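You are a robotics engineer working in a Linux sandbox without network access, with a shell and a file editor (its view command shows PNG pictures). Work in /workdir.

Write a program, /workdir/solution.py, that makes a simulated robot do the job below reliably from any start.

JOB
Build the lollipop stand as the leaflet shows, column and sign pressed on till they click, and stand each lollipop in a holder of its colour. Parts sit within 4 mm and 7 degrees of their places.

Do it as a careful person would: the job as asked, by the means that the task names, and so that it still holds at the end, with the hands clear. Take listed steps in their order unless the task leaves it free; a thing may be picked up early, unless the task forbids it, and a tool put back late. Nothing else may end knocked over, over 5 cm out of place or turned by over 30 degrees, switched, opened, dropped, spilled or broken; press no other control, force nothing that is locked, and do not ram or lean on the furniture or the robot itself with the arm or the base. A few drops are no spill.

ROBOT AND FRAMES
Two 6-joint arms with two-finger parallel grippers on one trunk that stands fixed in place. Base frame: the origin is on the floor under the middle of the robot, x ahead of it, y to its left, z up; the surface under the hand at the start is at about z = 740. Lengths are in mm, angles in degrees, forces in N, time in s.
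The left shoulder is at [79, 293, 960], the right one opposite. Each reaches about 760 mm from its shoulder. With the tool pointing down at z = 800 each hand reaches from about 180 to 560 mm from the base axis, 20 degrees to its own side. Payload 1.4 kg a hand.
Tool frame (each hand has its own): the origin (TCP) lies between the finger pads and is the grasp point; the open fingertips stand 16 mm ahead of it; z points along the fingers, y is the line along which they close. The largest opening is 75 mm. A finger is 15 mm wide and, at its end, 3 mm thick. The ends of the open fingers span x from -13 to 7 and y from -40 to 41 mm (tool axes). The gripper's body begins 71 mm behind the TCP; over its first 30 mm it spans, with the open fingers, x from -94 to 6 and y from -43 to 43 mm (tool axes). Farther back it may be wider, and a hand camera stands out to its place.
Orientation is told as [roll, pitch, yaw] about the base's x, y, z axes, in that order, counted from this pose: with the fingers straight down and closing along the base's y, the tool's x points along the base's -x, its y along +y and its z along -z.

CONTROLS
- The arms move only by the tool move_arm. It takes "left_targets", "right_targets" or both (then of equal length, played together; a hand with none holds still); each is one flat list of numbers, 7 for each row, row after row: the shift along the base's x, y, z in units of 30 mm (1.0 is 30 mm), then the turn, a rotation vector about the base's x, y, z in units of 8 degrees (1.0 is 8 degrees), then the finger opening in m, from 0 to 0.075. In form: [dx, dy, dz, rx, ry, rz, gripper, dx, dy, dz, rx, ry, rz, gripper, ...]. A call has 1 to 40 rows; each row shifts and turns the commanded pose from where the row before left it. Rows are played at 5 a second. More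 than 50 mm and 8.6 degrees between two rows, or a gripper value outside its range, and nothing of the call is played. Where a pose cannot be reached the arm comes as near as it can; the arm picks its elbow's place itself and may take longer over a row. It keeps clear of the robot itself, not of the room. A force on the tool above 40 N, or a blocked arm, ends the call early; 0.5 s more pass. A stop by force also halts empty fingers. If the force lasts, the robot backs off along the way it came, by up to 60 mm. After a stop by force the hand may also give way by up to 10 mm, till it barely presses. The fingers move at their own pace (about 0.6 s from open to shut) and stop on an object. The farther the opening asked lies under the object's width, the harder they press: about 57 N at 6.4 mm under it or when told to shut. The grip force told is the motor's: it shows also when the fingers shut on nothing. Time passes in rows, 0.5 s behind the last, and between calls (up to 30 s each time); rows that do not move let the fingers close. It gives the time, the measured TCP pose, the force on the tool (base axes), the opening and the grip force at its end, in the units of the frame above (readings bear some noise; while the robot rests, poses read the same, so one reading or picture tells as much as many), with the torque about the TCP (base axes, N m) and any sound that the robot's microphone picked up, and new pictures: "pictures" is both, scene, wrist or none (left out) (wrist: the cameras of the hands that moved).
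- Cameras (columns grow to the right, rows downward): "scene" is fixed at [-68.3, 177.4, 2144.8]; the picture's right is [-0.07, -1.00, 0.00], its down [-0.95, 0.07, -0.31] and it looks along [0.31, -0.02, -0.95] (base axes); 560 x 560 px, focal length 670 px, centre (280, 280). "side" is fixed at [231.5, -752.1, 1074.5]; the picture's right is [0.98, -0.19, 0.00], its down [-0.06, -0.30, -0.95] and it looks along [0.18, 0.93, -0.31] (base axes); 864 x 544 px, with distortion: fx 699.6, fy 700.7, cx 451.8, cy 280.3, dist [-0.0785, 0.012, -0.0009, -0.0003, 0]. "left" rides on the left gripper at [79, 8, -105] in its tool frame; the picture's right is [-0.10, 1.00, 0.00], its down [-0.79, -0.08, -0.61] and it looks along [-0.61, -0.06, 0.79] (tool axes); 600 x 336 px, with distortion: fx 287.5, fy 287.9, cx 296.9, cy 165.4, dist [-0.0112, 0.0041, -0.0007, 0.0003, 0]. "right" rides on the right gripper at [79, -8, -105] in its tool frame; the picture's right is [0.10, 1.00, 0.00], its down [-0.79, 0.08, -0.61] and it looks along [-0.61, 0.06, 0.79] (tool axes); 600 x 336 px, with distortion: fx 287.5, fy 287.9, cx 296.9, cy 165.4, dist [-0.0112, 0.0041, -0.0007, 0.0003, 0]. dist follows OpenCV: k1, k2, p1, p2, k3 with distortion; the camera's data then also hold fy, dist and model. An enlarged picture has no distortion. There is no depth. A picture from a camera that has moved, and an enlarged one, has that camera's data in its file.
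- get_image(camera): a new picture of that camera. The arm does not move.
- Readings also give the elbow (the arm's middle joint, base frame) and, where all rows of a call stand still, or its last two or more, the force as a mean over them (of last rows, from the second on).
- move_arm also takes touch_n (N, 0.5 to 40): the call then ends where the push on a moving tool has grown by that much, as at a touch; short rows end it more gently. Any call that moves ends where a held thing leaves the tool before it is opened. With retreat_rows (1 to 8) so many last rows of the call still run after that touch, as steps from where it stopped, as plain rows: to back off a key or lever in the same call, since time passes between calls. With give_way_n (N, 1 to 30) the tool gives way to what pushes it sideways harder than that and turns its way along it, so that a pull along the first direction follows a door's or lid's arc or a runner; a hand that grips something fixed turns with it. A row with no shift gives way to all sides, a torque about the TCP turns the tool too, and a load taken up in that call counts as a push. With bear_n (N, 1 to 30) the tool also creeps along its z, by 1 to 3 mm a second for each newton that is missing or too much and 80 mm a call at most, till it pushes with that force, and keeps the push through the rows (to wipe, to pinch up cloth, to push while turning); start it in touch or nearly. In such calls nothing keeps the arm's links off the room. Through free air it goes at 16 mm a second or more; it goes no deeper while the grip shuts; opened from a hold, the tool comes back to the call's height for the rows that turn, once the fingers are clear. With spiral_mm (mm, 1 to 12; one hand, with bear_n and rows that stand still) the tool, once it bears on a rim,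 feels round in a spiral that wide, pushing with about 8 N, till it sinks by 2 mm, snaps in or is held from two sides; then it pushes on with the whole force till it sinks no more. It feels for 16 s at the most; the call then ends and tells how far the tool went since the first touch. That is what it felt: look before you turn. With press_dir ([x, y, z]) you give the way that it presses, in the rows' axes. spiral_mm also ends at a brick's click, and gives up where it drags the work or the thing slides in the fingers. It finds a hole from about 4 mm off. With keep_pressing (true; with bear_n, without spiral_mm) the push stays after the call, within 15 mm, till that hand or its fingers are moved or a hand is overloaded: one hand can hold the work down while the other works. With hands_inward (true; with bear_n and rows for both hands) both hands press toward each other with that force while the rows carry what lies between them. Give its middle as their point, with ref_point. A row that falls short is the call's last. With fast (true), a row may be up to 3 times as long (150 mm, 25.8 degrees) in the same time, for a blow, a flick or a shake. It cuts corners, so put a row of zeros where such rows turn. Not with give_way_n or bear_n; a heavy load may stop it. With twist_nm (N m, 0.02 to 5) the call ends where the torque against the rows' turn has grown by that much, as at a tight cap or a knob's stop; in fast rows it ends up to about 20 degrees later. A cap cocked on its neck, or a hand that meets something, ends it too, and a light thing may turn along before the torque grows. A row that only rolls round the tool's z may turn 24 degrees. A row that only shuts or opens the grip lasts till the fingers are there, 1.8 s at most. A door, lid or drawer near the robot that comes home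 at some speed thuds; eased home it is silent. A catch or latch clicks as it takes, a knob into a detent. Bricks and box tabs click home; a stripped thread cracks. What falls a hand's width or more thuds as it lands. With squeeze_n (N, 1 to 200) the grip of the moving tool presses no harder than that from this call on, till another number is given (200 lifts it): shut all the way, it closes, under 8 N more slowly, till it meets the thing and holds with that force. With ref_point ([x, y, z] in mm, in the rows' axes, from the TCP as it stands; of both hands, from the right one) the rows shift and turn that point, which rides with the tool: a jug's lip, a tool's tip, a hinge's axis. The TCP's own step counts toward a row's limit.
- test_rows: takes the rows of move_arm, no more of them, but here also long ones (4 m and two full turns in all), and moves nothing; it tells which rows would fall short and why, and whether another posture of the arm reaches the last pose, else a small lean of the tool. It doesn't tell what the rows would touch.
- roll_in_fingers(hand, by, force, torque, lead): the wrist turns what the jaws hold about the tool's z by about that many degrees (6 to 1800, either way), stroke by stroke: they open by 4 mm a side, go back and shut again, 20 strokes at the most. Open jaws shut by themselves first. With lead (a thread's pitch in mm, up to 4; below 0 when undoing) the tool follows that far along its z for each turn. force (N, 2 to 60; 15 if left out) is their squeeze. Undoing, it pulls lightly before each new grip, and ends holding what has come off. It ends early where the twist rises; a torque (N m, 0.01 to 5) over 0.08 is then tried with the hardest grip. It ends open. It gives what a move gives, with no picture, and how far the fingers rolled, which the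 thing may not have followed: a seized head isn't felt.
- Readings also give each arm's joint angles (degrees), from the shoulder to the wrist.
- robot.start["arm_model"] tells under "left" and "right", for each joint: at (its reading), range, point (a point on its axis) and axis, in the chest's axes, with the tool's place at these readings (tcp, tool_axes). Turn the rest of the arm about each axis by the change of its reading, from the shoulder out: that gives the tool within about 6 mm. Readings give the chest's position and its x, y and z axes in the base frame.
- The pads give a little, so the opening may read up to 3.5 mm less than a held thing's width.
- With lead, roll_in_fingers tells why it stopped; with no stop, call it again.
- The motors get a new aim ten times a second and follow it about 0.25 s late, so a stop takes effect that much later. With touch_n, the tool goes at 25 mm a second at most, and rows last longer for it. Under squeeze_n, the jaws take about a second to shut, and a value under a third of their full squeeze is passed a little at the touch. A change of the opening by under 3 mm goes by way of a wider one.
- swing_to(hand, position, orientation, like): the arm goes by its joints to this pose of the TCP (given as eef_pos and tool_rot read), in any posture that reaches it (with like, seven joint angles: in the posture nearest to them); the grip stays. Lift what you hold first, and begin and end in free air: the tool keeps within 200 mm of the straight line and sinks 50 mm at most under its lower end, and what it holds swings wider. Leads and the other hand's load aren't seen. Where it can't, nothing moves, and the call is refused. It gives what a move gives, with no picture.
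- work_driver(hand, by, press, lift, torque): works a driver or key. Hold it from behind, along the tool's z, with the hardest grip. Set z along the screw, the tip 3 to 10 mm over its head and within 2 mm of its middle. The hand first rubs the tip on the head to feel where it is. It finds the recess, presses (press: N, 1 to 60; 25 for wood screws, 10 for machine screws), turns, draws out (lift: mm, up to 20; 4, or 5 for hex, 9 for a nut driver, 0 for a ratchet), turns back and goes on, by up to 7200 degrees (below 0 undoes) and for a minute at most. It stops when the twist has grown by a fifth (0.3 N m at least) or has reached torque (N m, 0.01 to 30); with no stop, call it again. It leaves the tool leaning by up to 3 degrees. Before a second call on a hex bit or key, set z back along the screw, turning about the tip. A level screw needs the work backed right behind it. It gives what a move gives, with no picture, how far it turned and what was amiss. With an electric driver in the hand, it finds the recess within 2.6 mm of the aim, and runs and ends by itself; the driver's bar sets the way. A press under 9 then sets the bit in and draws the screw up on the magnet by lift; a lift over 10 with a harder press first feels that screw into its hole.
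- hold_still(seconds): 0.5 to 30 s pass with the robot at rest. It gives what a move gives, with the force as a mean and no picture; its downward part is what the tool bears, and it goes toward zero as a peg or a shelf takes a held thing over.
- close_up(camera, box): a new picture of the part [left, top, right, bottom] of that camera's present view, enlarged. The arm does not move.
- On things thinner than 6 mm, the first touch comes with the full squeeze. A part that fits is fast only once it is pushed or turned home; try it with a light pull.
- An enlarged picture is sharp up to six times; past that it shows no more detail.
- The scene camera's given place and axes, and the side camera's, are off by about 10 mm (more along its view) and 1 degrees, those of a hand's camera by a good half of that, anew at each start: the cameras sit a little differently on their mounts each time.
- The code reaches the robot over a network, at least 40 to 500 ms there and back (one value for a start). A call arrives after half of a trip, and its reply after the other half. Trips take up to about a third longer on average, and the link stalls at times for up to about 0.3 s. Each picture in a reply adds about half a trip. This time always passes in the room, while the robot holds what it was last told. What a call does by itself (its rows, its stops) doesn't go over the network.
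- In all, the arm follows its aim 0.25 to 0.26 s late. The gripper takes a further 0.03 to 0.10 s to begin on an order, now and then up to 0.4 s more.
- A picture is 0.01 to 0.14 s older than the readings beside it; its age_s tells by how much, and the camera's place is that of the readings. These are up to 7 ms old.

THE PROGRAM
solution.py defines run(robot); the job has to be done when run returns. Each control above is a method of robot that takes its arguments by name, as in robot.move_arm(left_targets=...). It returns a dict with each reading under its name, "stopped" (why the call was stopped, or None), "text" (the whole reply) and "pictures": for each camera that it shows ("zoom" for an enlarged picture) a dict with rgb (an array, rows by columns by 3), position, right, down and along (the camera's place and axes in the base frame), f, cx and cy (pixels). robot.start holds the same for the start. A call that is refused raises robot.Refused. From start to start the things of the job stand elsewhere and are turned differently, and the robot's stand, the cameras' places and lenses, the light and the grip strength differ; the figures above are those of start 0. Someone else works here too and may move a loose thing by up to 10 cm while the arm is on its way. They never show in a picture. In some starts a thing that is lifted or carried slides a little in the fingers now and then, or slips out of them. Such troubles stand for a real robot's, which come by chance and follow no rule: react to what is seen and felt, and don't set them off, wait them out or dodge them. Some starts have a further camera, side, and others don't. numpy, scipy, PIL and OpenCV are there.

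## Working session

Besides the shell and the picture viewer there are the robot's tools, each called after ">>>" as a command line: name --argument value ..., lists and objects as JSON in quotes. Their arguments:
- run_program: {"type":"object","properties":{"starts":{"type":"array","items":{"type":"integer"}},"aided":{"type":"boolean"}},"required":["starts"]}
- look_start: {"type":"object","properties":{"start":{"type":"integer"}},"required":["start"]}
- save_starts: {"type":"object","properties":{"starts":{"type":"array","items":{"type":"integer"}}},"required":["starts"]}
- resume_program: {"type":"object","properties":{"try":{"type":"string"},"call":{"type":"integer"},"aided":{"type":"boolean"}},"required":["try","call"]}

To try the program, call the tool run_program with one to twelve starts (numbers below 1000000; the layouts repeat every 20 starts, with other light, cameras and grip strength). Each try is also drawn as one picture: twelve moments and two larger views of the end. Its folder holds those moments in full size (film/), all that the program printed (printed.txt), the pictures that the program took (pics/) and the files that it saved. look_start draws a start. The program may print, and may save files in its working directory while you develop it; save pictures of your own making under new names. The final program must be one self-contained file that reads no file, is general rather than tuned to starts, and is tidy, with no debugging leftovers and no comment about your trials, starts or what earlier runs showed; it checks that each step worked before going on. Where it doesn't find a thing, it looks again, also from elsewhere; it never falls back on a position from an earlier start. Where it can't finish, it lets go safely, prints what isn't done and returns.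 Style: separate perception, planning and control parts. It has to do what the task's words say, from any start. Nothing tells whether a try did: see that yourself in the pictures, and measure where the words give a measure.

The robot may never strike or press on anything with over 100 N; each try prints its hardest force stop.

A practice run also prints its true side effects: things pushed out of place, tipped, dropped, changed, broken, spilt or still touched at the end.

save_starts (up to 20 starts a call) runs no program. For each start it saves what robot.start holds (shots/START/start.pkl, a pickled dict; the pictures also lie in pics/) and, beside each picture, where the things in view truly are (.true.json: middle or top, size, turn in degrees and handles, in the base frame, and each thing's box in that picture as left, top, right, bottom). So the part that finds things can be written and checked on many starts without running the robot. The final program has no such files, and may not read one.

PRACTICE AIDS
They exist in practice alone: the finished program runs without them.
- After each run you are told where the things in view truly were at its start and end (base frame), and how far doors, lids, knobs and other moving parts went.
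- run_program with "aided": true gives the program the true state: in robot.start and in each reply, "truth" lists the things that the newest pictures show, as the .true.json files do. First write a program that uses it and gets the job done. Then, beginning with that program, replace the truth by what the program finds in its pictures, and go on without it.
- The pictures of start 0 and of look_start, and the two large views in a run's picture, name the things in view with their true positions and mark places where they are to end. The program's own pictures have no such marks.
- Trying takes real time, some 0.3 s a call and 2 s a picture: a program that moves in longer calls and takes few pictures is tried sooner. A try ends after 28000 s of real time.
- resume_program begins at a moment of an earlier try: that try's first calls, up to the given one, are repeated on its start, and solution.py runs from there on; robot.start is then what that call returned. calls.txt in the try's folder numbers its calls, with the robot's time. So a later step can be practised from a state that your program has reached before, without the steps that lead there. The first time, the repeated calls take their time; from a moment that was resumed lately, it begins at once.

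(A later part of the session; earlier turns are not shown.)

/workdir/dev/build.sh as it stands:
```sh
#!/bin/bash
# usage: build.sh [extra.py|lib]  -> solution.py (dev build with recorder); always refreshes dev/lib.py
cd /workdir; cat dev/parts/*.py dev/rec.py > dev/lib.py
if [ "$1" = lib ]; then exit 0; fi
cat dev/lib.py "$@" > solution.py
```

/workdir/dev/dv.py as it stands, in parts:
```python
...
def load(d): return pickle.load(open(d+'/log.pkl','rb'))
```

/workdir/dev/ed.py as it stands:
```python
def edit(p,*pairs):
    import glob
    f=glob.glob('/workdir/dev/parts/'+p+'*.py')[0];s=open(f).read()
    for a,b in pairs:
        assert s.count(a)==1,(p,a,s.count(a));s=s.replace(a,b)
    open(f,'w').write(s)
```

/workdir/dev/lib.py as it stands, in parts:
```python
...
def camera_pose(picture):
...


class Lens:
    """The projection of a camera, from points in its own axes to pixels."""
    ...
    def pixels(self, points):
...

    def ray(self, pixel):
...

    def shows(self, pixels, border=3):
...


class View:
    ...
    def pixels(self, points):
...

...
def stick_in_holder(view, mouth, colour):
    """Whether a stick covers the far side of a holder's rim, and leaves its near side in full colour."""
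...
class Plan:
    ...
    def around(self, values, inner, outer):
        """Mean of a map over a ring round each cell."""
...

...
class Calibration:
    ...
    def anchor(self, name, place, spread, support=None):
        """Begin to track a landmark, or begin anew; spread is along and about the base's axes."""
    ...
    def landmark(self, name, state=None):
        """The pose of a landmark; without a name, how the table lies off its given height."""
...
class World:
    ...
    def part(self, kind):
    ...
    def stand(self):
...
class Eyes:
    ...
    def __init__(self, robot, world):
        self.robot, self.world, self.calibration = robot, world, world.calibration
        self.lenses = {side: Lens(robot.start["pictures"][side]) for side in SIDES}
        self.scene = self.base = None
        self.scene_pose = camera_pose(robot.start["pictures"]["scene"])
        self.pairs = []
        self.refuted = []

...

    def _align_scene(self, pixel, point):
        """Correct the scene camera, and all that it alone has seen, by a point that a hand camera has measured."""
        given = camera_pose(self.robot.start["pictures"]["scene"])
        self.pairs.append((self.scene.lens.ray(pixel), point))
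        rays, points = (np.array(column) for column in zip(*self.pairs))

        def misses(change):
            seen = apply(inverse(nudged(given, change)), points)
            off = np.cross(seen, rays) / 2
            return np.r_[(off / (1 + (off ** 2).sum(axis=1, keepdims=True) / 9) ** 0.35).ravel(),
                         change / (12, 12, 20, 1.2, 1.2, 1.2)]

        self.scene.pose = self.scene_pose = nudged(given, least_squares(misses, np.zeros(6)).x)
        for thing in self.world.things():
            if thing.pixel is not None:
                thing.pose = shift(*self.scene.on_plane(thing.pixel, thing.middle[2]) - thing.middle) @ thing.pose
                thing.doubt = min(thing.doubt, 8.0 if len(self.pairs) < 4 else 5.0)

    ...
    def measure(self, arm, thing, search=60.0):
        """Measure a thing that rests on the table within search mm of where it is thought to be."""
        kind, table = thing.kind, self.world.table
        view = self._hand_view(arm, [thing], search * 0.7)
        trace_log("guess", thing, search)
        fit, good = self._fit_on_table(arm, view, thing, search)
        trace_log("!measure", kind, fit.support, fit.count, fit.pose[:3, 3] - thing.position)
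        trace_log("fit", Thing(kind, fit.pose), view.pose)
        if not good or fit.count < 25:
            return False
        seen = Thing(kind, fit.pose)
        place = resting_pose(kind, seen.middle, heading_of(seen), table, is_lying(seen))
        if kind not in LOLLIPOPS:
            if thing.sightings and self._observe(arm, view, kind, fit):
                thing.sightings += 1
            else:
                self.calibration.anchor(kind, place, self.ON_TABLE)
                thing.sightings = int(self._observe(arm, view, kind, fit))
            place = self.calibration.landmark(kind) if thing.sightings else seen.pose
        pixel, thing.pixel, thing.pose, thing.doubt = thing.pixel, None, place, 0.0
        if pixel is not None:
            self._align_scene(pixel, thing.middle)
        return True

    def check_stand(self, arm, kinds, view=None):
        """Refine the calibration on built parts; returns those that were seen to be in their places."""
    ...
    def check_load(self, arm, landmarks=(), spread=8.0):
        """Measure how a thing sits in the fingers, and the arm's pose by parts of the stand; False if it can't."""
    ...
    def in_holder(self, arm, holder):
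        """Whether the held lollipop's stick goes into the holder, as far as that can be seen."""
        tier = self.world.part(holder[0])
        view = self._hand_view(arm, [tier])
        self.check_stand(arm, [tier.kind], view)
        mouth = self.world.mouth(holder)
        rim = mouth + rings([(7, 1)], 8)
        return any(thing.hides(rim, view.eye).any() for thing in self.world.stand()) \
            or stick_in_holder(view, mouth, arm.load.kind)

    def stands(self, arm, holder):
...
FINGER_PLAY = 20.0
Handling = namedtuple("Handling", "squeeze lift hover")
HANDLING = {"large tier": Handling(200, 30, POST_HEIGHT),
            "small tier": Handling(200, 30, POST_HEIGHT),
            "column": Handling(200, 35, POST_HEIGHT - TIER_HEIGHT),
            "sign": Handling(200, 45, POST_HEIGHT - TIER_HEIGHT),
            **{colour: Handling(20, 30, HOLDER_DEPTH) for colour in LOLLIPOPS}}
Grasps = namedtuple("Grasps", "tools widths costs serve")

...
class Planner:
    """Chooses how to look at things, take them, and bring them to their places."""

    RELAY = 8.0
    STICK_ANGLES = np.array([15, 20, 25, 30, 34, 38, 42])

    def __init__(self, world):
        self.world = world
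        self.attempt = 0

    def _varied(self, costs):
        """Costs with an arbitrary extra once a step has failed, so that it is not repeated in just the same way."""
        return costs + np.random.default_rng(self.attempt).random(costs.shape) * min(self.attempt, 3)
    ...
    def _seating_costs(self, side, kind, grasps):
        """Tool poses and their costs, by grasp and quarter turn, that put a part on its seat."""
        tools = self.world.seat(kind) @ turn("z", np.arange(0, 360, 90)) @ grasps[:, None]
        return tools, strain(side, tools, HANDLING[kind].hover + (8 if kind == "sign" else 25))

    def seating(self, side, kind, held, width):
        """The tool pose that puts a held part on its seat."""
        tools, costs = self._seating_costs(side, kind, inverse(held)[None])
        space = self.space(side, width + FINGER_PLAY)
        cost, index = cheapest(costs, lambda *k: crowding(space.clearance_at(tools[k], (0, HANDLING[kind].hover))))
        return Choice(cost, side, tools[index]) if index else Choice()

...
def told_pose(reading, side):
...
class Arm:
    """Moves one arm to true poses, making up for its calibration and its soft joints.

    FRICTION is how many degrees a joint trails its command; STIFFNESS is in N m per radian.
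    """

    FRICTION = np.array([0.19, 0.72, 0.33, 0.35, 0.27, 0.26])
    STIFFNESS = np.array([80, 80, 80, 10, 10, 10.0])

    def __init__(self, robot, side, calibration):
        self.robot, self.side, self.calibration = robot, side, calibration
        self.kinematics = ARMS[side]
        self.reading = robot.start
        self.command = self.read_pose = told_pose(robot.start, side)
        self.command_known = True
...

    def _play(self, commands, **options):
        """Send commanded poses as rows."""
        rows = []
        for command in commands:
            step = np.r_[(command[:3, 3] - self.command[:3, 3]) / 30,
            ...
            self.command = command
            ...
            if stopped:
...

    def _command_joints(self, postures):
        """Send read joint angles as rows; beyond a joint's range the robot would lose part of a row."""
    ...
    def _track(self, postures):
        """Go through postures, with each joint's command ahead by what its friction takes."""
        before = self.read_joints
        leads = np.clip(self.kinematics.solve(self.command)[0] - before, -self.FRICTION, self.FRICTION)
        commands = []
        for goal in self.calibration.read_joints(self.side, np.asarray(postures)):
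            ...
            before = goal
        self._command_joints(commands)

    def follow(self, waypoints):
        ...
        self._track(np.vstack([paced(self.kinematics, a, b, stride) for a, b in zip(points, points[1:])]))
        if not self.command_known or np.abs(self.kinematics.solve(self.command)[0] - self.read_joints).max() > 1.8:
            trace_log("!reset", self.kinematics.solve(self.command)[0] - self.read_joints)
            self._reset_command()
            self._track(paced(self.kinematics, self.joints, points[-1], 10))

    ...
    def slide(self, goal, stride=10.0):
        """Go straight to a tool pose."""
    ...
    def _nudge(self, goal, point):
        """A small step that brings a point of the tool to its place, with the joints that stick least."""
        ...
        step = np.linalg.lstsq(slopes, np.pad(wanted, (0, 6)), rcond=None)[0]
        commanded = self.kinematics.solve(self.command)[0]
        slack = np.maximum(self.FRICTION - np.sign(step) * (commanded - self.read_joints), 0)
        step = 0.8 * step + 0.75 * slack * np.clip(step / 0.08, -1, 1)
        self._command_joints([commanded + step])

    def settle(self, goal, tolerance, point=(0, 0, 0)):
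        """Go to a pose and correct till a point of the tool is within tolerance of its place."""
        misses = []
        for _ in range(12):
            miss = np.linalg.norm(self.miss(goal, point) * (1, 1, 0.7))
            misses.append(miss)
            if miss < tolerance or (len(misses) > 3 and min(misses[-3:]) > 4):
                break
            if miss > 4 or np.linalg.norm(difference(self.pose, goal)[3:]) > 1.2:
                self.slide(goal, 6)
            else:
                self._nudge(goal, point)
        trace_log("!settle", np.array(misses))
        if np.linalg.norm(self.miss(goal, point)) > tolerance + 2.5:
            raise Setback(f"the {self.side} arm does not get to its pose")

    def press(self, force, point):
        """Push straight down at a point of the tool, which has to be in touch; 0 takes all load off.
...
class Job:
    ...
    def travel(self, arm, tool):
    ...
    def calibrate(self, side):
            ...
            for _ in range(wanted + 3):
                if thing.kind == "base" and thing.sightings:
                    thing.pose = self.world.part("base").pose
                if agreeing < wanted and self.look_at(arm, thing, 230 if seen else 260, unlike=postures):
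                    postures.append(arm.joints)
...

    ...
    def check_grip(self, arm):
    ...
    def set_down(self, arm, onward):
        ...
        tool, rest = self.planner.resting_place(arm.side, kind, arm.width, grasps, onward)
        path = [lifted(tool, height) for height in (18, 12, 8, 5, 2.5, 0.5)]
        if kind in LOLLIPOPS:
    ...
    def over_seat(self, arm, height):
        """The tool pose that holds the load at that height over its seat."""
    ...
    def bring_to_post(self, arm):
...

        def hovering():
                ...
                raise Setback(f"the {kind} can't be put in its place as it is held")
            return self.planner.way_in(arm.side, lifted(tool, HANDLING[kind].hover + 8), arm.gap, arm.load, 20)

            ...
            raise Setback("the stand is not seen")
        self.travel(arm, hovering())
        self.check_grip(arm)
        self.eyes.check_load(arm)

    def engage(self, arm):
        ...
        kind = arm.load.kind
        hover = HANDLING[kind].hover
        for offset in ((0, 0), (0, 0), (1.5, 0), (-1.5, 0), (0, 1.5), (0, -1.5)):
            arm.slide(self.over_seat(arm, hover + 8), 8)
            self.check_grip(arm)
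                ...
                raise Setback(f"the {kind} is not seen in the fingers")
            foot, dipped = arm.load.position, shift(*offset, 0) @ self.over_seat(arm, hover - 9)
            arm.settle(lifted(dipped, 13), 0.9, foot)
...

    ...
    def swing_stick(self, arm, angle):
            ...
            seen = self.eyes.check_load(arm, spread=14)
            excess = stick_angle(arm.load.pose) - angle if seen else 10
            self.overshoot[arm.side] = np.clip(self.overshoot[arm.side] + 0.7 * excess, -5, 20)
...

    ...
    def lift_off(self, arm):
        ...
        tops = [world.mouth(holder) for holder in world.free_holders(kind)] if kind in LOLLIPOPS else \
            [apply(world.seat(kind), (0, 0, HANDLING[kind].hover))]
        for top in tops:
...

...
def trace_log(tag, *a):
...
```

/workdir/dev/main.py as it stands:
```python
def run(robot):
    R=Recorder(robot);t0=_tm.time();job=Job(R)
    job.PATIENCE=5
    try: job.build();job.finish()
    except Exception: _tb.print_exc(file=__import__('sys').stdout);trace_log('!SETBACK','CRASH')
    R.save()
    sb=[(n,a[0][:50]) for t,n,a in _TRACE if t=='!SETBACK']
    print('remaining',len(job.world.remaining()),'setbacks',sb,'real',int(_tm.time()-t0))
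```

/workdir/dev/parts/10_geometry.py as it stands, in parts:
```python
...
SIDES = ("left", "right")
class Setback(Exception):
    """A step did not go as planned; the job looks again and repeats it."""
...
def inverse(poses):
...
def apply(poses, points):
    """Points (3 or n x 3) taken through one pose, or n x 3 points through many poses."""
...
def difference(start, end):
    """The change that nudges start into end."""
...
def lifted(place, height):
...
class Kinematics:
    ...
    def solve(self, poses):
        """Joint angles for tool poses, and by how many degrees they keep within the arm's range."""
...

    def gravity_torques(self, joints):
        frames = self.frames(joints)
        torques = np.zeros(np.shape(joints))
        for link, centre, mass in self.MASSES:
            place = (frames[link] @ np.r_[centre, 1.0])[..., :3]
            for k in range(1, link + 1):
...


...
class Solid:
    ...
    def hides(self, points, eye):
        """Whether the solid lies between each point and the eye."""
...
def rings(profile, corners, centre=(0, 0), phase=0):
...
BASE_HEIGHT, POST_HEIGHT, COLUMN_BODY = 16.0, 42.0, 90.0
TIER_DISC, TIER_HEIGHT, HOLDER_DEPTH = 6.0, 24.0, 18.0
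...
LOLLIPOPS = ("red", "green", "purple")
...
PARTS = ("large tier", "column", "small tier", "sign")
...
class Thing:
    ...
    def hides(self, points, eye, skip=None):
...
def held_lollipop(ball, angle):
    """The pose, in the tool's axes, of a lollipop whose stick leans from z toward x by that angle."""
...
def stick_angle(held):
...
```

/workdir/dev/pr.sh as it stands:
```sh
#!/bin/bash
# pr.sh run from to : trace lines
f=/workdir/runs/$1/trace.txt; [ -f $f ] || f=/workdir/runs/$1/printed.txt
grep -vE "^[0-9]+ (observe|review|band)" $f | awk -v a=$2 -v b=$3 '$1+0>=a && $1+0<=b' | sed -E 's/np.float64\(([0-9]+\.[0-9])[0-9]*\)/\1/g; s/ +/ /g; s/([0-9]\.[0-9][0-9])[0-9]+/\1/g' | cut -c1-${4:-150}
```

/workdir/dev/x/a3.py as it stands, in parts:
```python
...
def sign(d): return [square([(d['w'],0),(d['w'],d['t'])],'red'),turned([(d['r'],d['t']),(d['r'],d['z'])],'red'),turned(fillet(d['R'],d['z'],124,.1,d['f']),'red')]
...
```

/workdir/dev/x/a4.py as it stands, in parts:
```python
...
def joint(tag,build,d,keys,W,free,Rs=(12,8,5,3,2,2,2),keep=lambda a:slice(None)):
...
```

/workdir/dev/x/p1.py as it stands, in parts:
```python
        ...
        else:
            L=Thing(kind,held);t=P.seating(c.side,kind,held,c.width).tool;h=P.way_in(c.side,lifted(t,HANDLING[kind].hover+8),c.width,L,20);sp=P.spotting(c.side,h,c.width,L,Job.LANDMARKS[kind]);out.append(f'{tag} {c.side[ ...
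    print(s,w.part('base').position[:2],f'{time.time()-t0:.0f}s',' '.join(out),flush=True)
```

```bash
cd /workdir && dev/pr.sh 015_start13 505 560 170 | head -40; python dev/tr.py 015_start13 522 534 | cut -c1-250
```

```text
507 measure small tier 0.94 254 [ 0.6 3.04 -1. ]
509 measure small tier 1.0 445 [ 0.67 -3.01 -1.1 ]
512 settle [1.82 0.72]
513 closed 33.5 [ 5.92 -0.41 26.25 1. ]
515 held 0.98 286 [ 0.44 0.2 0.75 -0.25 0.26 -0.05]
521 ==== next small tier [377.99 60. 739.37] None {'left': 0.0, 'right': 0.0}
524 measure small tier 0.98 285 [-0.72 -0.78 1.18]
526 measure small tier 0.94 457 [1.34 0.88 1.01]
529 settle [1.46 1.2 ]
530 closed 33.0 [ 5.9 0.59 24.17 1. ]
531 SETBACK the small tier slipped out of the fingers
532 SETBACK the left arm stopped in row 2 (left hand): the held thing left the tool; the commanded pose is now the measured one
533 reset [-0.06 -0.41 -1.08 0.85 0.46 -0.45]
540 ==== next small tier [376. 62. 740.38] None {'left': 0.0, 'right': 0.0}
543 measure small tier 0.94 264 [-0.25 0.9 0.95]
545 measure small tier 0.94 459 [0.44 0.54 0.62]
547 settle [1.37]
548 closed 33.3 [ 6.79 1.51 25.4 1. ]
550 held 0.97 289 [ 1.13 -0.51 -0.22 -0.04 0.18 -0.18]
552 held 0.95 285 [-0.02 0.01 -0.05 0.08 -0.03 0.01]
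553 stand large tier 0.91 138
553 stand column 0.97 169
555 held 0.91 269 [-0.09 0.09 -0.03 0.02 0.05 -0.07]
557 held 0.93 282 [ 0.03 -0.06 0.01 -0.08 0.02 0.03]
557 stand large tier 0.99 88
557 stand column 0.97 33
558 settle [2.31 0.66]
559 engage [-1.39 1.5 -4.19]
560 lowered [-0.93 -0.28 0.69] []
522 move_ l [46.2, 473.8, 1017.1] 54.5 [0.4, 1.1, 1.1]   []
523 move_ l [344.5, 104.5, 868.2] 54.5 [-1.0, 2.6, 0.3]   []
524 close       []
525 move_ l [373.6, 74.8, 794.1] 54.5 [-0.8, 0.2, 1.7]   []
526 close       []
527 move_ l [374.8, 76.7, 786.2] 54.5 [-0.2, -0.9, 1.4]   []
528 move_ l [374.9, 74.8, 766.1] 54.5 [0.6, -0.3, 3.1]   []
529 move_ l [374.2, 76.4, 765.7] 54.5 [0.8, -1.6, -1.3]   []
530 move_ l [373.7, 76.5, 765.4] 33.0 [2.3, -1.4, 0.4]   []
531 move_ l [375.0, 77.4, 801.8] 23.7 [-0.5, 0.7, -3.2]   [('small stand', [375.0, 71.0, 753.0], 123.0, 1)]
532 move_ l [375.6, 76.5, 803.6] 0.0 [-0.1, 0.9, 0.5]  stopped in row 2 (left hand): the held thing left the tool; the commanded pose is now the measured one [('small stand', [375.0, 71.0, 752.0], 123.0, 0)]
533 move_ l [43.6, 474.7, 1015.3] 0.0 [0.4, -0.8, -1.0]   []
534 swing  [44.0, 474.9, 1015.3] 0.0 [-0.2, -0.5, 0.0]   []
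```

```bash
cd /workdir && dev/pr.sh 015_start7 606 690 110 | grep -v "stand " | head -60
```

```text
616 settle [2.51 2.25 2.09 2.68 2.87 3.51 1.68 2.37 3.49 2.96 1.47 2.24]
617 dip [ 0.67 0.3 -2.52]
618 down [ 0.64 0.21 -0.19]
619 mouth 0.05 0.00
621 ball [-5.32 -0.01 7.23] stick 37.58 -1.75 0.36 1.30
626 settle [2.48 1.38 1.45 1.1 1.64 0.26]
627 dip [ 1.39 0.18 -0.5 ]
628 down [ 1.26 -0.73 1.25]
629 mouth 0.11 0.00
631 ball [-5.32 -0.01 7.23] stick 37.58 -1.75 0.37 1.17
641 settle [1.99 2.85 1.37 1.95 2.05 1.53 1.38 1.55 1.5 2.4 1.04]
642 dip [ 1.04 -0.5 -0.24]
643 down [ 1.31 0.07 -0.33]
644 mouth 0.33 0.00
645 SETBACK the purple lollipop does not go into its holder
656 ==== next purple [ 460. -114. 753.98] ('small tier', 3) {'left': 2.0, 'right': 3.4}
659 measure purple 0.89 86 [-0.64 -1.35 -0.1 ]
661 measure purple 0.77 90 [1.98 1.83 0.03]
664 settle [2.44 0.57]
665 closed 24.1 [-3.05 -0.47 8.09 1. ]
670 push 35.81 16.35
671 push 19.46 0.12
673 ball [-2.07 -0.04 8.78] stick 39.93 4.0 0.37 0.0
673 swung 42.0 10
674 push 28.81 6.74
675 push 22.07 5.89
676 push 16.18 0.45
678 ball [-2.23 -0.04 8.66] stick 31.51 4.0 0.34 1.05
678 swung 42.0 -10.49
679 SETBACK the purple lollipop can't be brought to its holder as it is held
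689 ==== next purple [ 446. -160. 753.98] ('small tier', 3) {'left': 2.3, 'right': 3.2}
```

```bash
cd /workdir && python dev/ov.py 015_start7 2 619 644 673 678
```

```text
(no output)
```

View /workdir/view/a.png

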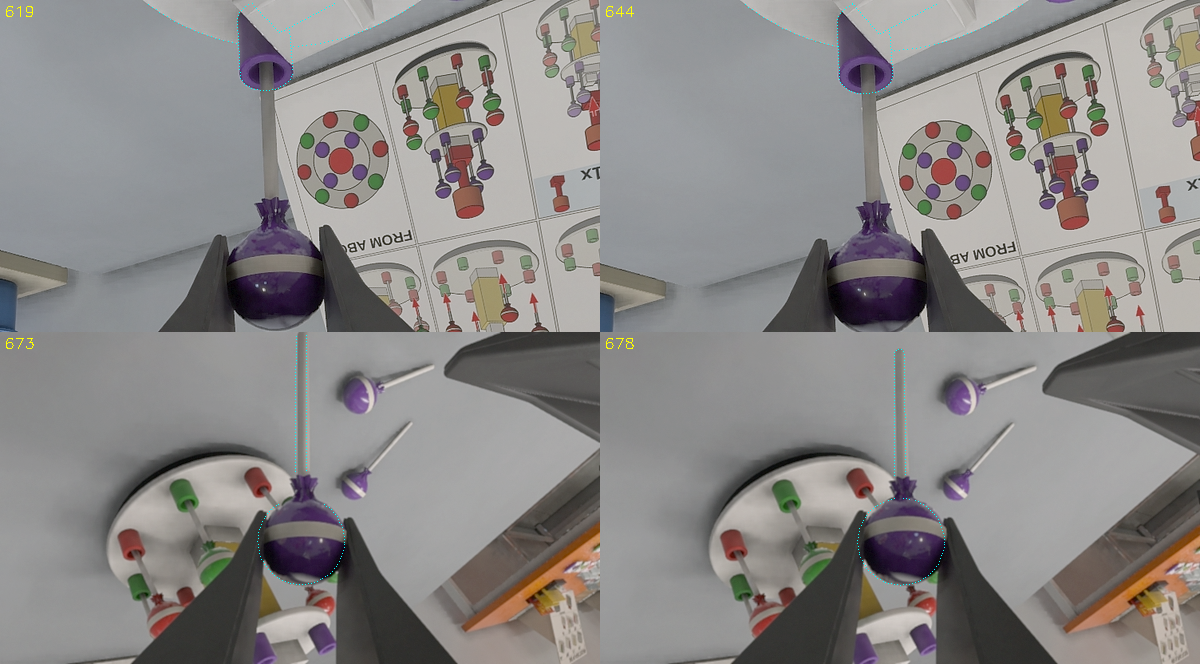

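```bash
cd /workdir && dev/pr.sh 015_start3 36 110 130 | head -40; python dev/tr.py 015_start3 60 82 | grep "large" | cut -c1-200; for r in 0 3 7 12 13 19; do grep -E "^[0-9]+ (engage|lowered|pressed|seated)" runs/015_start$r/trace.txt | sed -E 's/ +/ /g; s/\[ /[/; s/([0-9]\.[0-9])[0-9]+/\1/g; s/ None//; s/, /,/g' | awk '{printf "%s; ", $0}' | cut -c1-900; echo; done
```

```text
37 measure base 1.0 164 [ 0.99 -0.73 1.94]
37 ==== next large tier [554.49 342.22 740.74] None {'left': 0.0, 'right': 0.0}
41 measure large tier 0.99 383 [-1.46 17.75 1.98]
43 measure large tier 0.97 524 [-0.78 2.73 0.19]
46 settle [1.78 1.05]
47 closed 33.6 [ 5.41 0.73 24.72 1. ]
49 held 0.98 532 [-0.03 1.1 0.59 0.14 -0.02 -0.1 ]
51 held 0.98 531 [-0.03 0. 0.03 0.02 0.01 0.01]
52 stand base 0.95 157
54 held 0.98 531 [-0.16 0.02 -0.05 0.03 -0.02 -0. ]
56 held 0.97 534 [-0.01 0. 0.03 -0. -0. 0.01]
56 stand base 0.0 0
59 settle [1.39 4.78 4.05 4.04]
59 SETBACK the left arm does not get to its pose
61 held 0.98 534 [ 0.01 0.02 0. 0. -0.03 -0. ]
76 ==== next large tier [544. 310. 743.26] None {'left': 0.0, 'right': 0.0}
79 measure large tier 0.99 397 [-4.76 18.24 -0.45]
81 measure large tier 0.19 81 [-29.99 -4.95 11.08]
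81 SETBACK the large tier is not where it was
92 ==== next large tier [586. 276. 743.36] None {'left': 0.0, 'right': 0.0}
94 measure large tier 0.98 382 [-3.51 19.65 0.06]
96 measure large tier 0.96 485 [0.33 2.69 0.19]
100 settle [1.58 1.87 1.16]
101 closed 33.4 [ 5.85 0.21 25.16 1. ]
103 held 0.98 509 [-0.25 1.12 0.95 0.09 -0.08 -0.05]
105 held 0.98 485 [ 0.66 0.01 -3.44 0.05 -1.56 0.04]
106 stand base 0.98 145
108 held 0.98 483 [ 0.01 -0.02 0.01 -0.03 0. -0.01]
110 held 0.98 495 [ 0.01 0.02 0. 0. -0.01 0.01]
110 stand base 0.0 0
60 move_ l [473.5, 123.0, 825.1] 33.5 [-3.3, 0.6, -4.2]   [('large stand', [477.0, 122.0, 811.0], 180.0, 2)]
62 move_ l [532.0, 306.6, 792.3] 33.5 [1.2, -0.7, -1.4]   [('large stand', [534.0, 304.0, 778.0], 178.0, 1)]
63 move_ l [537.2, 307.0, 766.4] 33.5 [-0.1, -0.2, 1.5]   [('large stand', [540.0, 304.0, 752.0], 178.0, 0)]
80 move_ l [536.3, 306.4, 797.3] 53.6 [1.1, 0.4, 1.0]   [('large stand', [581.0, 270.0, 752.0], 178.0, 0)]
57 engage [-0.3 -0.2 -4.0]; 58 lowered [-0.2 1.0 -0.1] []; 63 seated [-0.2 -0. -0.0 -0.0 0.0 0.0]; 89 engage [-0.5 0.4 -2.8]; 90 lowered [-0.2 0.7 0.2 ] ['snap']; 95 seated [0.1 0.0 0.0 -0.0 0.1 -0.1]; 443 engage [-1.4 1.5 -4.6 ]; 444 lowered [-1.3 -0.4 0.3] []; 449 seated [-0.0 0.1 0.0 -0.1 -0.0 0.0]; 637 engage [-0.8 -0.6 -1.3]; 638 lowered [-0.4 -0.0 0.7] []; 639 pressed 5 [-1.1 -1.2 -0.5] ['snap'] [5.7,-1.8,7.3]; 644 seated [0.0 -0.0 -0.0 0.0 -0.0 -0.0]; 

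117 engage [0.2 0.9 -3.0]; 118 lowered [0.3 1.0 -0.1] []; 123 seated [-0.0 -0.0 -0.0 -0.0 0.1 -0.0]; 149 engage [-0.2 1.7 -1.7]; 150 lowered [-0.6 0.1 0.9] []; 151 pressed 5 [-0.7 1.6 -0.4] ['snap'] [2.2,-1.3,3.0]; 156 seated [0.0 0.1 -0.0 0.1 0.2 0.4]; 462 engage [-1.5 -0.7 -4.7]; 463 lowered [-0.4 0.8 0.1] []; 468 seated [-0.2 -0.0 0.1 -0.1 -0.2 -0.0]; 614 engage [0.2 -0.8 -2.0]; 615 lowered [-0.1 -0.4 2.3] []; 616 pressed 5 [-0.5 -2.1 -0.1] ['snap'] [-1.3,-1.1,5.1]; 621 seated [-0.0 0.0 0.1 -0.1 -0.2 0.1]; 

61 engage [0.3 2.7 -3.7]; 62 lowered [-0.7 0.4 1.3 ] []; 63 pressed 5 [-0.9 1.8 0.1] [] [-2.6,1.4,4.9]; 68 seated [-0.0 -0. 0.1 -0.1 0.0 -0.0]; 90 engage [-0.6 1.1 -0.7]; 91 lowered [-0.7 0.4 1.3] []; 92 pressed 5 [-1.2 1.0 -0.0] ['snap'] [6.5,-4.5,5.4]; 97 seated [0.1 -0.0 0.0 -0.3 0.3 -0.4]; 501 engage [-1.1 1.2 -4.0]; 502 lowered [-1.1 0.8 0.0] []; 507 seated [-0.2 0.2 -0.3 -0.0 -0.2 -0.1]; 853 engage [-1.2 -0.6 -5.3]; 854 lowered [-0.5 -1.0 0.9] ['snap']; 859 seated [-0.0 -0.0 0.0 0.1 -0.1 0.2]; 

58 engage [-1.3 0.0 -3.8 ]; 59 lowered [0.1 1.0 0.9] []; 64 seated [-0.1 -0.0 0.1 -0.2 0.0 -0.0]; 94 engage [-0.4 -0.1 -1.9]; 95 lowered [-0.0 0.0 0.1 ] ['snap']; 100 seated [0.0 -0.0 0.0 -0.2 0.1 -0.1]; 584 engage [-0.5 -1.9 -2.2]; 585 lowered [-1.6 -0.8 -0.5] []; 590 seated [-0.3 -0.4 -0.0 0.1 0.0 0.0]; 749 engage [0.3 -0.8 -1.0]; 750 lowered [0.4 -0.6 1.1] []; 751 pressed 5 [-0.7 -0.3 -1.4] ['snap'] [0.6,0.0,3.6]; 756 seated [0.0 0.0 -0.0 0.0 0.0 0.0]; 

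94 engage [-0.3 0.9 -3.8]; 95 lowered [-0.5 0.1 0.4] []; 100 seated [-0.2 -0.0 0.1 -0.1 0.0 0.0]; 174 engage [-0.4 0.4 -1.4]; 175 lowered [-0.5 -0.4 0.3] ['snap']; 180 seated [0.0 0.0 0.0 -0.1 0.2 0.0]; 559 engage [-1.3 1.5 -4.1]; 560 lowered [-0.9 -0.2 0.6] []; 565 seated [-0.2 -0.0 0.1 0.0 -0.1 -0.3]; 737 engage [-0.1 0.6 0.6 ]; 738 lowered [-0.2 0.5 1.6] []; 739 pressed 5 [-0.5 1.8 -0.9] ['snap'] [6.8,-2.7,7.7]; 744 seated [0.0 0.0 -0.0 0.0 0.0 0. ]; 

55 engage [0.4 0.9 -1.9]; 56 lowered [-0.6 -0.1 0.4] []; 61 seated [-0.0 -0.0 0.0 -0.0 0.0 -0.1]; 86 engage [0.2 0.6 -0.4]; 87 lowered [-0.4 -0.4 0.4] ['snap']; 92 seated [0.0 -0.0 0.0 -0.1 0.1 -0.2 ]; 434 engage [0.5 -0.5 -2.0]; 435 lowered [-0.4 0.3 0.3] []; 440 seated [-0.1 -0.0 0.0 0.0 -0.0 0.2]; 605 engage [1.2 -1.4 0.9 ]; 606 lowered [-0.4 -0.4 1.5] []; 607 pressed 5 [-0.3 -1.0 -0.5] ['snap'] [-3.7,-3.6,-1.6]; 612 seated [0.0 0.0 -0.0 0.0 0.0 -0.0]; 
```

```bash
cd /workdir/dev && python - <<'E'
from ed import edit
edit('10',('''    def gravity_torques(self, joints):
        frames = self.frames(joints)
        torques = np.zeros(np.shape(joints))
        for link, centre, mass in self.MASSES:
''','''    def gravity_torques(self, joints, masses=MASSES):
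        """Torques (N m) about the joints from masses, each given as (link, centre, kg)."""
        frames = self.frames(joints)
        torques = np.zeros(np.shape(joints))
        for link, centre, mass in masses:
'''))
edit('30',('''Handling = namedtuple("Handling", "squeeze lift hover")
HANDLING = {"large tier": Handling(200, 30, POST_HEIGHT),
            "small tier": Handling(200, 30, POST_HEIGHT),
            "column": Handling(200, 35, POST_HEIGHT - TIER_HEIGHT),
            "sign": Handling(200, 45, POST_HEIGHT - TIER_HEIGHT),
            **{colour: Handling(20, 30, HOLDER_DEPTH) for colour in LOLLIPOPS}}
''','''HOVER = 11.0
Handling = namedtuple("Handling", "mass squeeze lift overlap")
HANDLING = {"large tier": Handling(0.18, 200, 30, POST_HEIGHT),
            "small tier": Handling(0.08, 200, 30, POST_HEIGHT),
            "column": Handling(0.05, 200, 35, POST_HEIGHT - TIER_HEIGHT),
            "sign": Handling(0.05, 200, 45, POST_HEIGHT - TIER_HEIGHT),
            **{colour: Handling(0.012, 20, 30, HOLDER_DEPTH) for colour in LOLLIPOPS}}
'''),
('''HANDLING[kind].hover + (8 if kind == "sign" else 25))''','''HANDLING[kind].overlap + HOVER + (0 if kind == "sign" else 14))'''),
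('''(0, HANDLING[kind].hover)''','''(0, HANDLING[kind].overlap)'''),
('''[15, 20, 25, 30, 34, 38, 42]''','''[15, 20, 25, 30, 33, 36]'''))
edit('40',('''[0.19, 0.72, 0.33, 0.35, 0.27, 0.26]''','''[0.23, 0.67, 0.45, 0.31, 0.38, 0.27]'''),
('''    def _play(self, commands''','''    def _sag(self, postures):
        """How many degrees the load's weight bends each joint."""
        masses = [(5, apply(self.kinematics.TOOL, self.load.middle), HANDLING[self.load.kind].mass)] if self.load else []
        return np.degrees(self.kinematics.gravity_torques(postures, masses) / self.STIFFNESS)

    def _leads(self):
        """How far each joint's command is ahead of it, apart from what bears the load."""
        return self.kinematics.solve(self.command)[0] + self._sag(self.read_joints) - self.read_joints

    def _play(self, commands'''),
('''        before = self.read_joints
        leads = np.clip(self.kinematics.solve(self.command)[0] - before, -self.FRICTION, self.FRICTION)
''','''        before, leads = self.read_joints, np.clip(self._leads(), -self.FRICTION, self.FRICTION)
'''),
('''        self._command_joints(commands)
''','''        self._command_joints(commands - self._sag(np.array(commands)))
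'''),
('''        if not self.command_known or np.abs(self.kinematics.solve(self.command)[0] - self.read_joints).max() > 1.8:
            trace_log("!reset", self.kinematics.solve(self.command)[0] - self.read_joints)
''','''        if not self.command_known or np.abs(self._leads()).max() > 1.8:
            trace_log("!reset", self._leads())
'''),
('''        commanded = self.kinematics.solve(self.command)[0]
        slack = np.maximum(self.FRICTION - np.sign(step) * (commanded - self.read_joints), 0)
        step = 0.8 * step + 0.75 * slack * np.clip(step / 0.08, -1, 1)
        self._command_joints([commanded + step])
''','''        slack = np.maximum(self.FRICTION - np.sign(step) * self._leads(), 0)
        step = 0.8 * step + 0.7 * slack * np.clip(step / 0.08, -1, 1)
        self._command_joints([self.kinematics.solve(self.command)[0] + step])
'''),
('''        misses = []
        for _ in range(12):
            miss = np.linalg.norm(self.miss(goal, point) * (1, 1, 0.7))
            misses.append(miss)
            if miss < tolerance or (len(misses) > 3 and min(misses[-3:]) > 4):
                break
            if miss > 4 or np.linalg.norm(difference(self.pose, goal)[3:]) > 1.2:
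                self.slide(goal, 6)
            else:
                self._nudge(goal, point)
        trace_log("!settle", np.array(misses))
        if np.linalg.norm(self.miss(goal, point)) > tolerance + 2.5:
            raise Setback(f"the {self.side} arm does not get to its pose")
''','''        misses = []
        if np.linalg.norm(self.miss(goal, point)) > 5 or np.linalg.norm(difference(self.pose, goal)[3:]) > 1.5:
            self.slide(goal, 6)
        for tries in range(16):
            miss = np.linalg.norm(self.miss(goal, point) * (1, 1, 0.7))
            misses.append(miss)
            if miss < tolerance + 0.25 * max(tries - 6, 0):
                trace_log("!settle", np.array(misses))
                return
            if miss > 12 or np.abs(self._leads()).max() > 2.5:
                break
            self._nudge(goal, point)
        trace_log("!settle", np.array(misses), self._leads())
        raise Setback(f"the {self.side} arm does not get to its pose")
'''))
edit('50',('''lifted(tool, HANDLING[kind].hover + 8)''','''lifted(tool, HANDLING[kind].overlap + HOVER)'''),
('''        self.travel(arm, hovering())
        self.check_grip(arm)
        self.eyes.check_load(arm)
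''','''        entry = hovering()
        self.travel(arm, entry)
        self.check_grip(arm)
        if not self.eyes.check_load(arm):
            raise Setback(f"the {kind} is not seen in the fingers")
        arm.settle(hovering(), 2.5, arm.load.position)
'''),
('''        entry = hovering()
        self.travel(arm, entry)
''','''        self.travel(arm, hovering())
'''),
('''        hover = HANDLING[kind].hover
''','''        overlap = HANDLING[kind].overlap
'''),
('''self.over_seat(arm, hover + 8), 8)''','''self.over_seat(arm, overlap + HOVER), 8)'''),
('''self.over_seat(arm, hover - 9)''','''self.over_seat(arm, overlap - 9)'''),
('''HANDLING[kind].hover))]''','''HANDLING[kind].overlap))]'''),
('''stick_angle(arm.load.pose) - angle if seen else 10''','''stick_angle(arm.load.pose) - angle if seen else 6'''),
('''for height in (18, 12, 8, 5, 2.5, 0.5)]''','''for height in (18, 12, 8, 5, 2.5, 0.5, *[-1.5] * (kind in PARTS))]'''))
edit('28',('''        rim = mouth + rings([(7, 1)], 8)
        return any(thing.hides(rim, view.eye).any() for thing in self.world.stand()) \\
            or stick_in_holder(view, mouth, arm.load.kind)
''','''        around = rings([(7, 1), (9.5, -6)], 24)
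        shown = mouth + around[(around[:, 2] > 0) | (around[:, :2] @ (view.eye - mouth)[:2] > 0)]
        return any(thing.hides(shown, view.eye).any() for thing in self.world.stand()) \\
            or stick_in_holder(view, mouth, arm.load.kind)
'''),
('''        self.pairs = []
''','''        self.pairs = {}
'''),
('''    def _align_scene(self, pixel, point):
        """Correct the scene camera, and all that it alone has seen, by a point that a hand camera has measured."""
        given = camera_pose(self.robot.start["pictures"]["scene"])
        self.pairs.append((self.scene.lens.ray(pixel), point))
        rays, points = (np.array(column) for column in zip(*self.pairs))
''','''    def _align_scene(self):
        """Correct the scene camera, and all that it alone has seen, by the things that the hand cameras measured."""
        given = camera_pose(self.robot.start["pictures"]["scene"])
        for thing in [self.base, *self.world.loose]:
            if thing.sightings:
                thing.pose = self.calibration.landmark(thing.kind)
            if thing.sightings > 1 and thing in self.pairs:
                self.pairs[thing] = self.pairs[thing][0], thing.middle
        rays, points = (np.array(column) for column in zip(*self.pairs.values()))
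'''),
('''        if pixel is not None:
            self._align_scene(pixel, thing.middle)
''','''        if pixel is not None:
            self.pairs[thing] = self.scene.lens.ray(pixel), thing.middle
        if self.pairs:
            self._align_scene()
'''),
('''                self.calibration.anchor(kind, place, self.ON_TABLE)
''','''                self.pairs.pop(thing, None)
                self.calibration.anchor(kind, place, self.ON_TABLE)
'''))
edit('50',('''                if thing.kind == "base" and thing.sightings:
                    thing.pose = self.world.part("base").pose
''',''))
E
grep -n "\.hover" parts/*.py; cd ..; sed -i 's/\.hover+8/.overlap+HOVER/' dev/x/p1.py; dev/build.sh dev/main.py
(python dev/x/p1.py 7 9 13  > /tmp/p1a.txt 2>&1 &); python dev/x/p1.py 10 17 15 > /tmp/p1b.txt 2>&1; sleep 8; cat /tmp/p1a.txt /tmp/p1b.txt | sed -E 's/ +/ /g; s/\. /,/g; s/\.\]/]/g; s/ spot\[[^]]*\]//g' | cut -c1-620
```

```text
7 [530,70] 20s large tier l0.9w34 tilt25 in[ 0,0,73] column l1.3w34 tilt30 in[ 0,0,49] Rl0.4+5.1a36p1.1 Rr0.1+0.7a25p1.2 Rl0.1+0.2a20p1.3 Rr0.1+0.5a25p1.2 Gr2.7+1.8a36p1.0 Gl0.1+0.7a25p1.2 G~r10[427,93]>[400,0] Gl0.1+0.2a20p1.3 Gl1.1+0.1a20p1.3 small tier r5.3w34 tilt50 in[ 0,0,73] Pl0.1+1.7a36p1.1 Pl1.7+1.1a33p1.1 Pr0.1+1.6a36p1.1 Pl0.5+0.4a25p1.2 sign r3.2w46 tilt50 in[ 0,-85,29]
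9 [530,170] 22s large tier l0.5w34 tilt20 in[ 0,0,73] column l0.4w34 tilt20 in[ 0,0,49] Rl1.5+2.5a25p1.2 Rr0.1+1.9a36p1.1 Rl0.1+0.2a20p1.3 Rl0.7+0.1a20p1.3 Gl0.1+2.7a36p1.1 Gl0.1+0.5a25p1.2 Gl0.2+0.2a20p1.3 Gr0.5+1.2a33p1.1 small tier~r13[231,134]>[370,120] small tier l0.8w34 tilt20 in[ 0,0,73] Pl1.2+0.9a30p1.1 Pl0.1+0.7a30p1.1 Pl1.2+0.3a25p1.2 Pl0.2+0.3a20p1.3 sign~r8[ 529,-236]>[400,30] sign l1.0w46 tilt30 in[-85,0,29]
10 [530,120] 19s large tier l0.4w34 tilt20 in[ 0,0,73] column l1.3w34 tilt35 in[ 0,0,49] Rl0.1+3.7a36p1.1 Rr0.1+1.1a33p1.1 Rl0.2+0.2a20p1.3 Rr0.1+0.9a30p1.1 Gr0.1+4.7a36p1.1 Gl0.2+0.5a25p1.2 Gl0.1+0.2a20p1.3 Gl0.1+0.1a20p1.3 small tier l1.1w34 tilt25 in[ 0,0,73] Pl0.1+1.2a33p1.1 Pl0.3+0.9a30p1.1 Pl0.5+0.5a25p1.2 Pl0.3+0.3a25p1.2 sign~r8[ 525,-285]>[430,0] sign l1.2w46 tilt35 in[ 0,85,29]
17 [530,20] 15s large tier l0.9w34 tilt25 in[ 0,0,73] column l1.2w34 tilt30 in[ 0,0,49] Rl0.1+8.7a36p1.1 Rr0.1+0.4a25p1.5 Rl0.8+0.3a25p1.2 Rr0.1+0.3a25p1.5 Gr0.3+1.2a33p1.2 Gl0.1+0.9a30p1.1 Gr0.2+0.2a20p1.7 Gl0.1+0.2a20p1.3 small tier r3.0w34 tilt40 in[ 0,0,73] Pr0.5+2.5a36p1.4 Pl0.1+1.6a36p1.1 Pr0.1+1.0a30p1.4 Pl0.1+0.7a30p1.1 sign l2.1w46 tilt40 in[-85,0,29]
15 [480,170] 17s large tier l0.3w34 tilt15 in[ 0,0,73] column l0.4w34 tilt20 in[ 0,0,49] Rl2.0+0.3a20p1.3 Rr0.1+0.9a30p1.1 Rl0.1+0.1a20p1.3 Rl0.1+0.1a20p1.3 Gl0.1+0.6a15p1.4 Gl0.3+0.2a20p1.3 Gl0.8+0.1a20p1.3 Gr0.1+0.7a30p1.1 small tier l3.1w34 tilt40 in[ 0,0,73] Pl0.7+0.4a25p1.3 Pl0.1+0.3a25p1.4 Pl0.2+0.2a20p1.5 Pl0.2+0.2a20p1.7 sign l3.8w46 tilt50 in[ 0,0,114]
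```

```bash
cd /workdir && python - <<'E'
import sys; sys.path.insert(0,'/workdir/dev')
from dv import *
for s in range(20):
    st=pickle.load(open(f'shots/{s}/start.pkl','rb'));o=[]
    for side in SIDES:
        p=st['pictures'][side];M=inverse(told_pose(st,side))@camera_pose(p);L=Lens(p);a=np.arange(20,60,.5)
        tips=apply(held_lollipop((-4,0,7.5),a),[(0,0,-84.5)])[:,0];ok=L.shows(L.pixels(apply(inverse(M),tips)),1)
        o+=[p['rgb'].shape[:2],round(p['f']),round(p['cy']),M[:3,3].round(),a[ok].max()]
    print(s,*o,end=' | ' if s%2==0 else '\n')
E
```

```text
0 (336, 600) 288 165 [  78.    7. -106.] 43.0 (336, 600) 288 165 [  79.   -7. -105.] 44.5 | 1 (336, 600) 288 165 [  80.    8. -106.] 46.0 (336, 600) 288 165 [  80.   -8. -104.] 45.0
2 (336, 600) 288 165 [  78.    7. -106.] 43.0 (336, 600) 288 165 [  79.   -7. -104.] 44.5 | 3 (336, 600) 288 165 [  78.    9. -106.] 44.0 (336, 600) 288 165 [  80.   -8. -104.] 45.5
4 (336, 600) 288 165 [  78.    9. -105.] 43.5 (336, 600) 288 165 [  80.   -8. -104.] 45.5 | 5 (336, 600) 288 165 [  78.    8. -106.] 43.5 (336, 600) 288 165 [  80.   -7. -104.] 45.5
6 (336, 600) 288 165 [  80.    9. -106.] 45.5 (336, 600) 288 165 [  79.   -8. -105.] 44.5 | 7 (336, 600) 288 165 [  78.    8. -106.] 43.0 (336, 600) 288 165 [  79.   -7. -105.] 45.0
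8 (336, 600) 288 165 [  80.    8. -106.] 46.0 (336, 600) 288 165 [  79.   -9. -104.] 44.5 | 9 (336, 600) 288 165 [  78.    8. -106.] 43.0 (336, 600) 288 165 [  80.   -7. -105.] 45.0
10 (336, 600) 288 165 [  78.    8. -106.] 43.0 (336, 600) 288 165 [  80.   -7. -105.] 45.0 | 11 (336, 600) 288 165 [  78.    7. -106.] 43.0 (336, 600) 288 165 [  79.   -7. -104.] 44.5
12 (336, 600) 288 165 [  79.    6. -106.] 44.5 (336, 600) 288 165 [  79.   -7. -104.] 44.0 | 13 (336, 600) 288 165 [  80.    9. -106.] 45.0 (336, 600) 288 165 [  80.   -8. -105.] 45.0
14 (336, 600) 288 165 [  80.    8. -105.] 45.5 (336, 600) 288 165 [  79.   -8. -105.] 44.5 | 15 (336, 600) 288 165 [  80.    9. -106.] 45.5 (336, 600) 288 165 [  79.   -8. -104.] 45.0
16 (336, 600) 288 165 [  80.    8. -106.] 45.5 (336, 600) 288 165 [  79.   -8. -105.] 44.0 | 17 (336, 600) 288 165 [  78.    7. -106.] 43.5 (336, 600) 288 165 [  79.   -7. -105.] 44.0
18 (336, 600) 288 165 [  80.    8. -106.] 45.5 (336, 600) 288 165 [  79.   -8. -105.] 44.5 | 19 (336, 600) 288 165 [  78.    8. -106.] 43.0 (336, 600) 288 165 [  79.   -7. -105.] 44.5
```

```bash
cd /workdir/dev && python - <<'E'
from ed import edit
edit('30',('[15, 20, 25, 30, 33, 36]','[15, 20, 25, 30, 33, 36, 39]'),('''np.array([0, 2, -2, 4, -4, 6, -6])''','''np.arange(-8, 9, 2)'''))
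E
cd ..; dev/build.sh dev/main.py;  python dev/x/p1.py 17 | sed -E 's/ +/ /g; s/\. /,/g; s/\.\]/]/g; s/ spot\[[^]]*\]//g' | cut -c1-620; free -m | head -2
```

```text
17 [530,20] 18s large tier l0.9w34 tilt25 in[ 0,0,73] column l1.2w34 tilt30 in[ 0,0,49] Rl0.8+5.6a39p1.0 Rr0.1+0.4a25p1.5 Rl0.1+0.3a25p1.2 Rr0.1+0.3a25p1.5 Gr0.3+1.2a33p1.2 Gl0.1+0.9a30p1.1 Gr0.2+0.2a20p1.7 Gl0.1+0.2a20p1.3 small tier r3.0w34 tilt40 in[ 0,0,73] Pr0.5+2.1a39p1.3 Pl0.1+1.6a36p1.1 Pr0.1+1.0a30p1.4 Pl0.1+0.7a30p1.1 sign l2.1w46 tilt40 in[-85,0,29]
               total        used        free      shared  buff/cache   available
Mem:            3987         355        3130          13         731        3631
```

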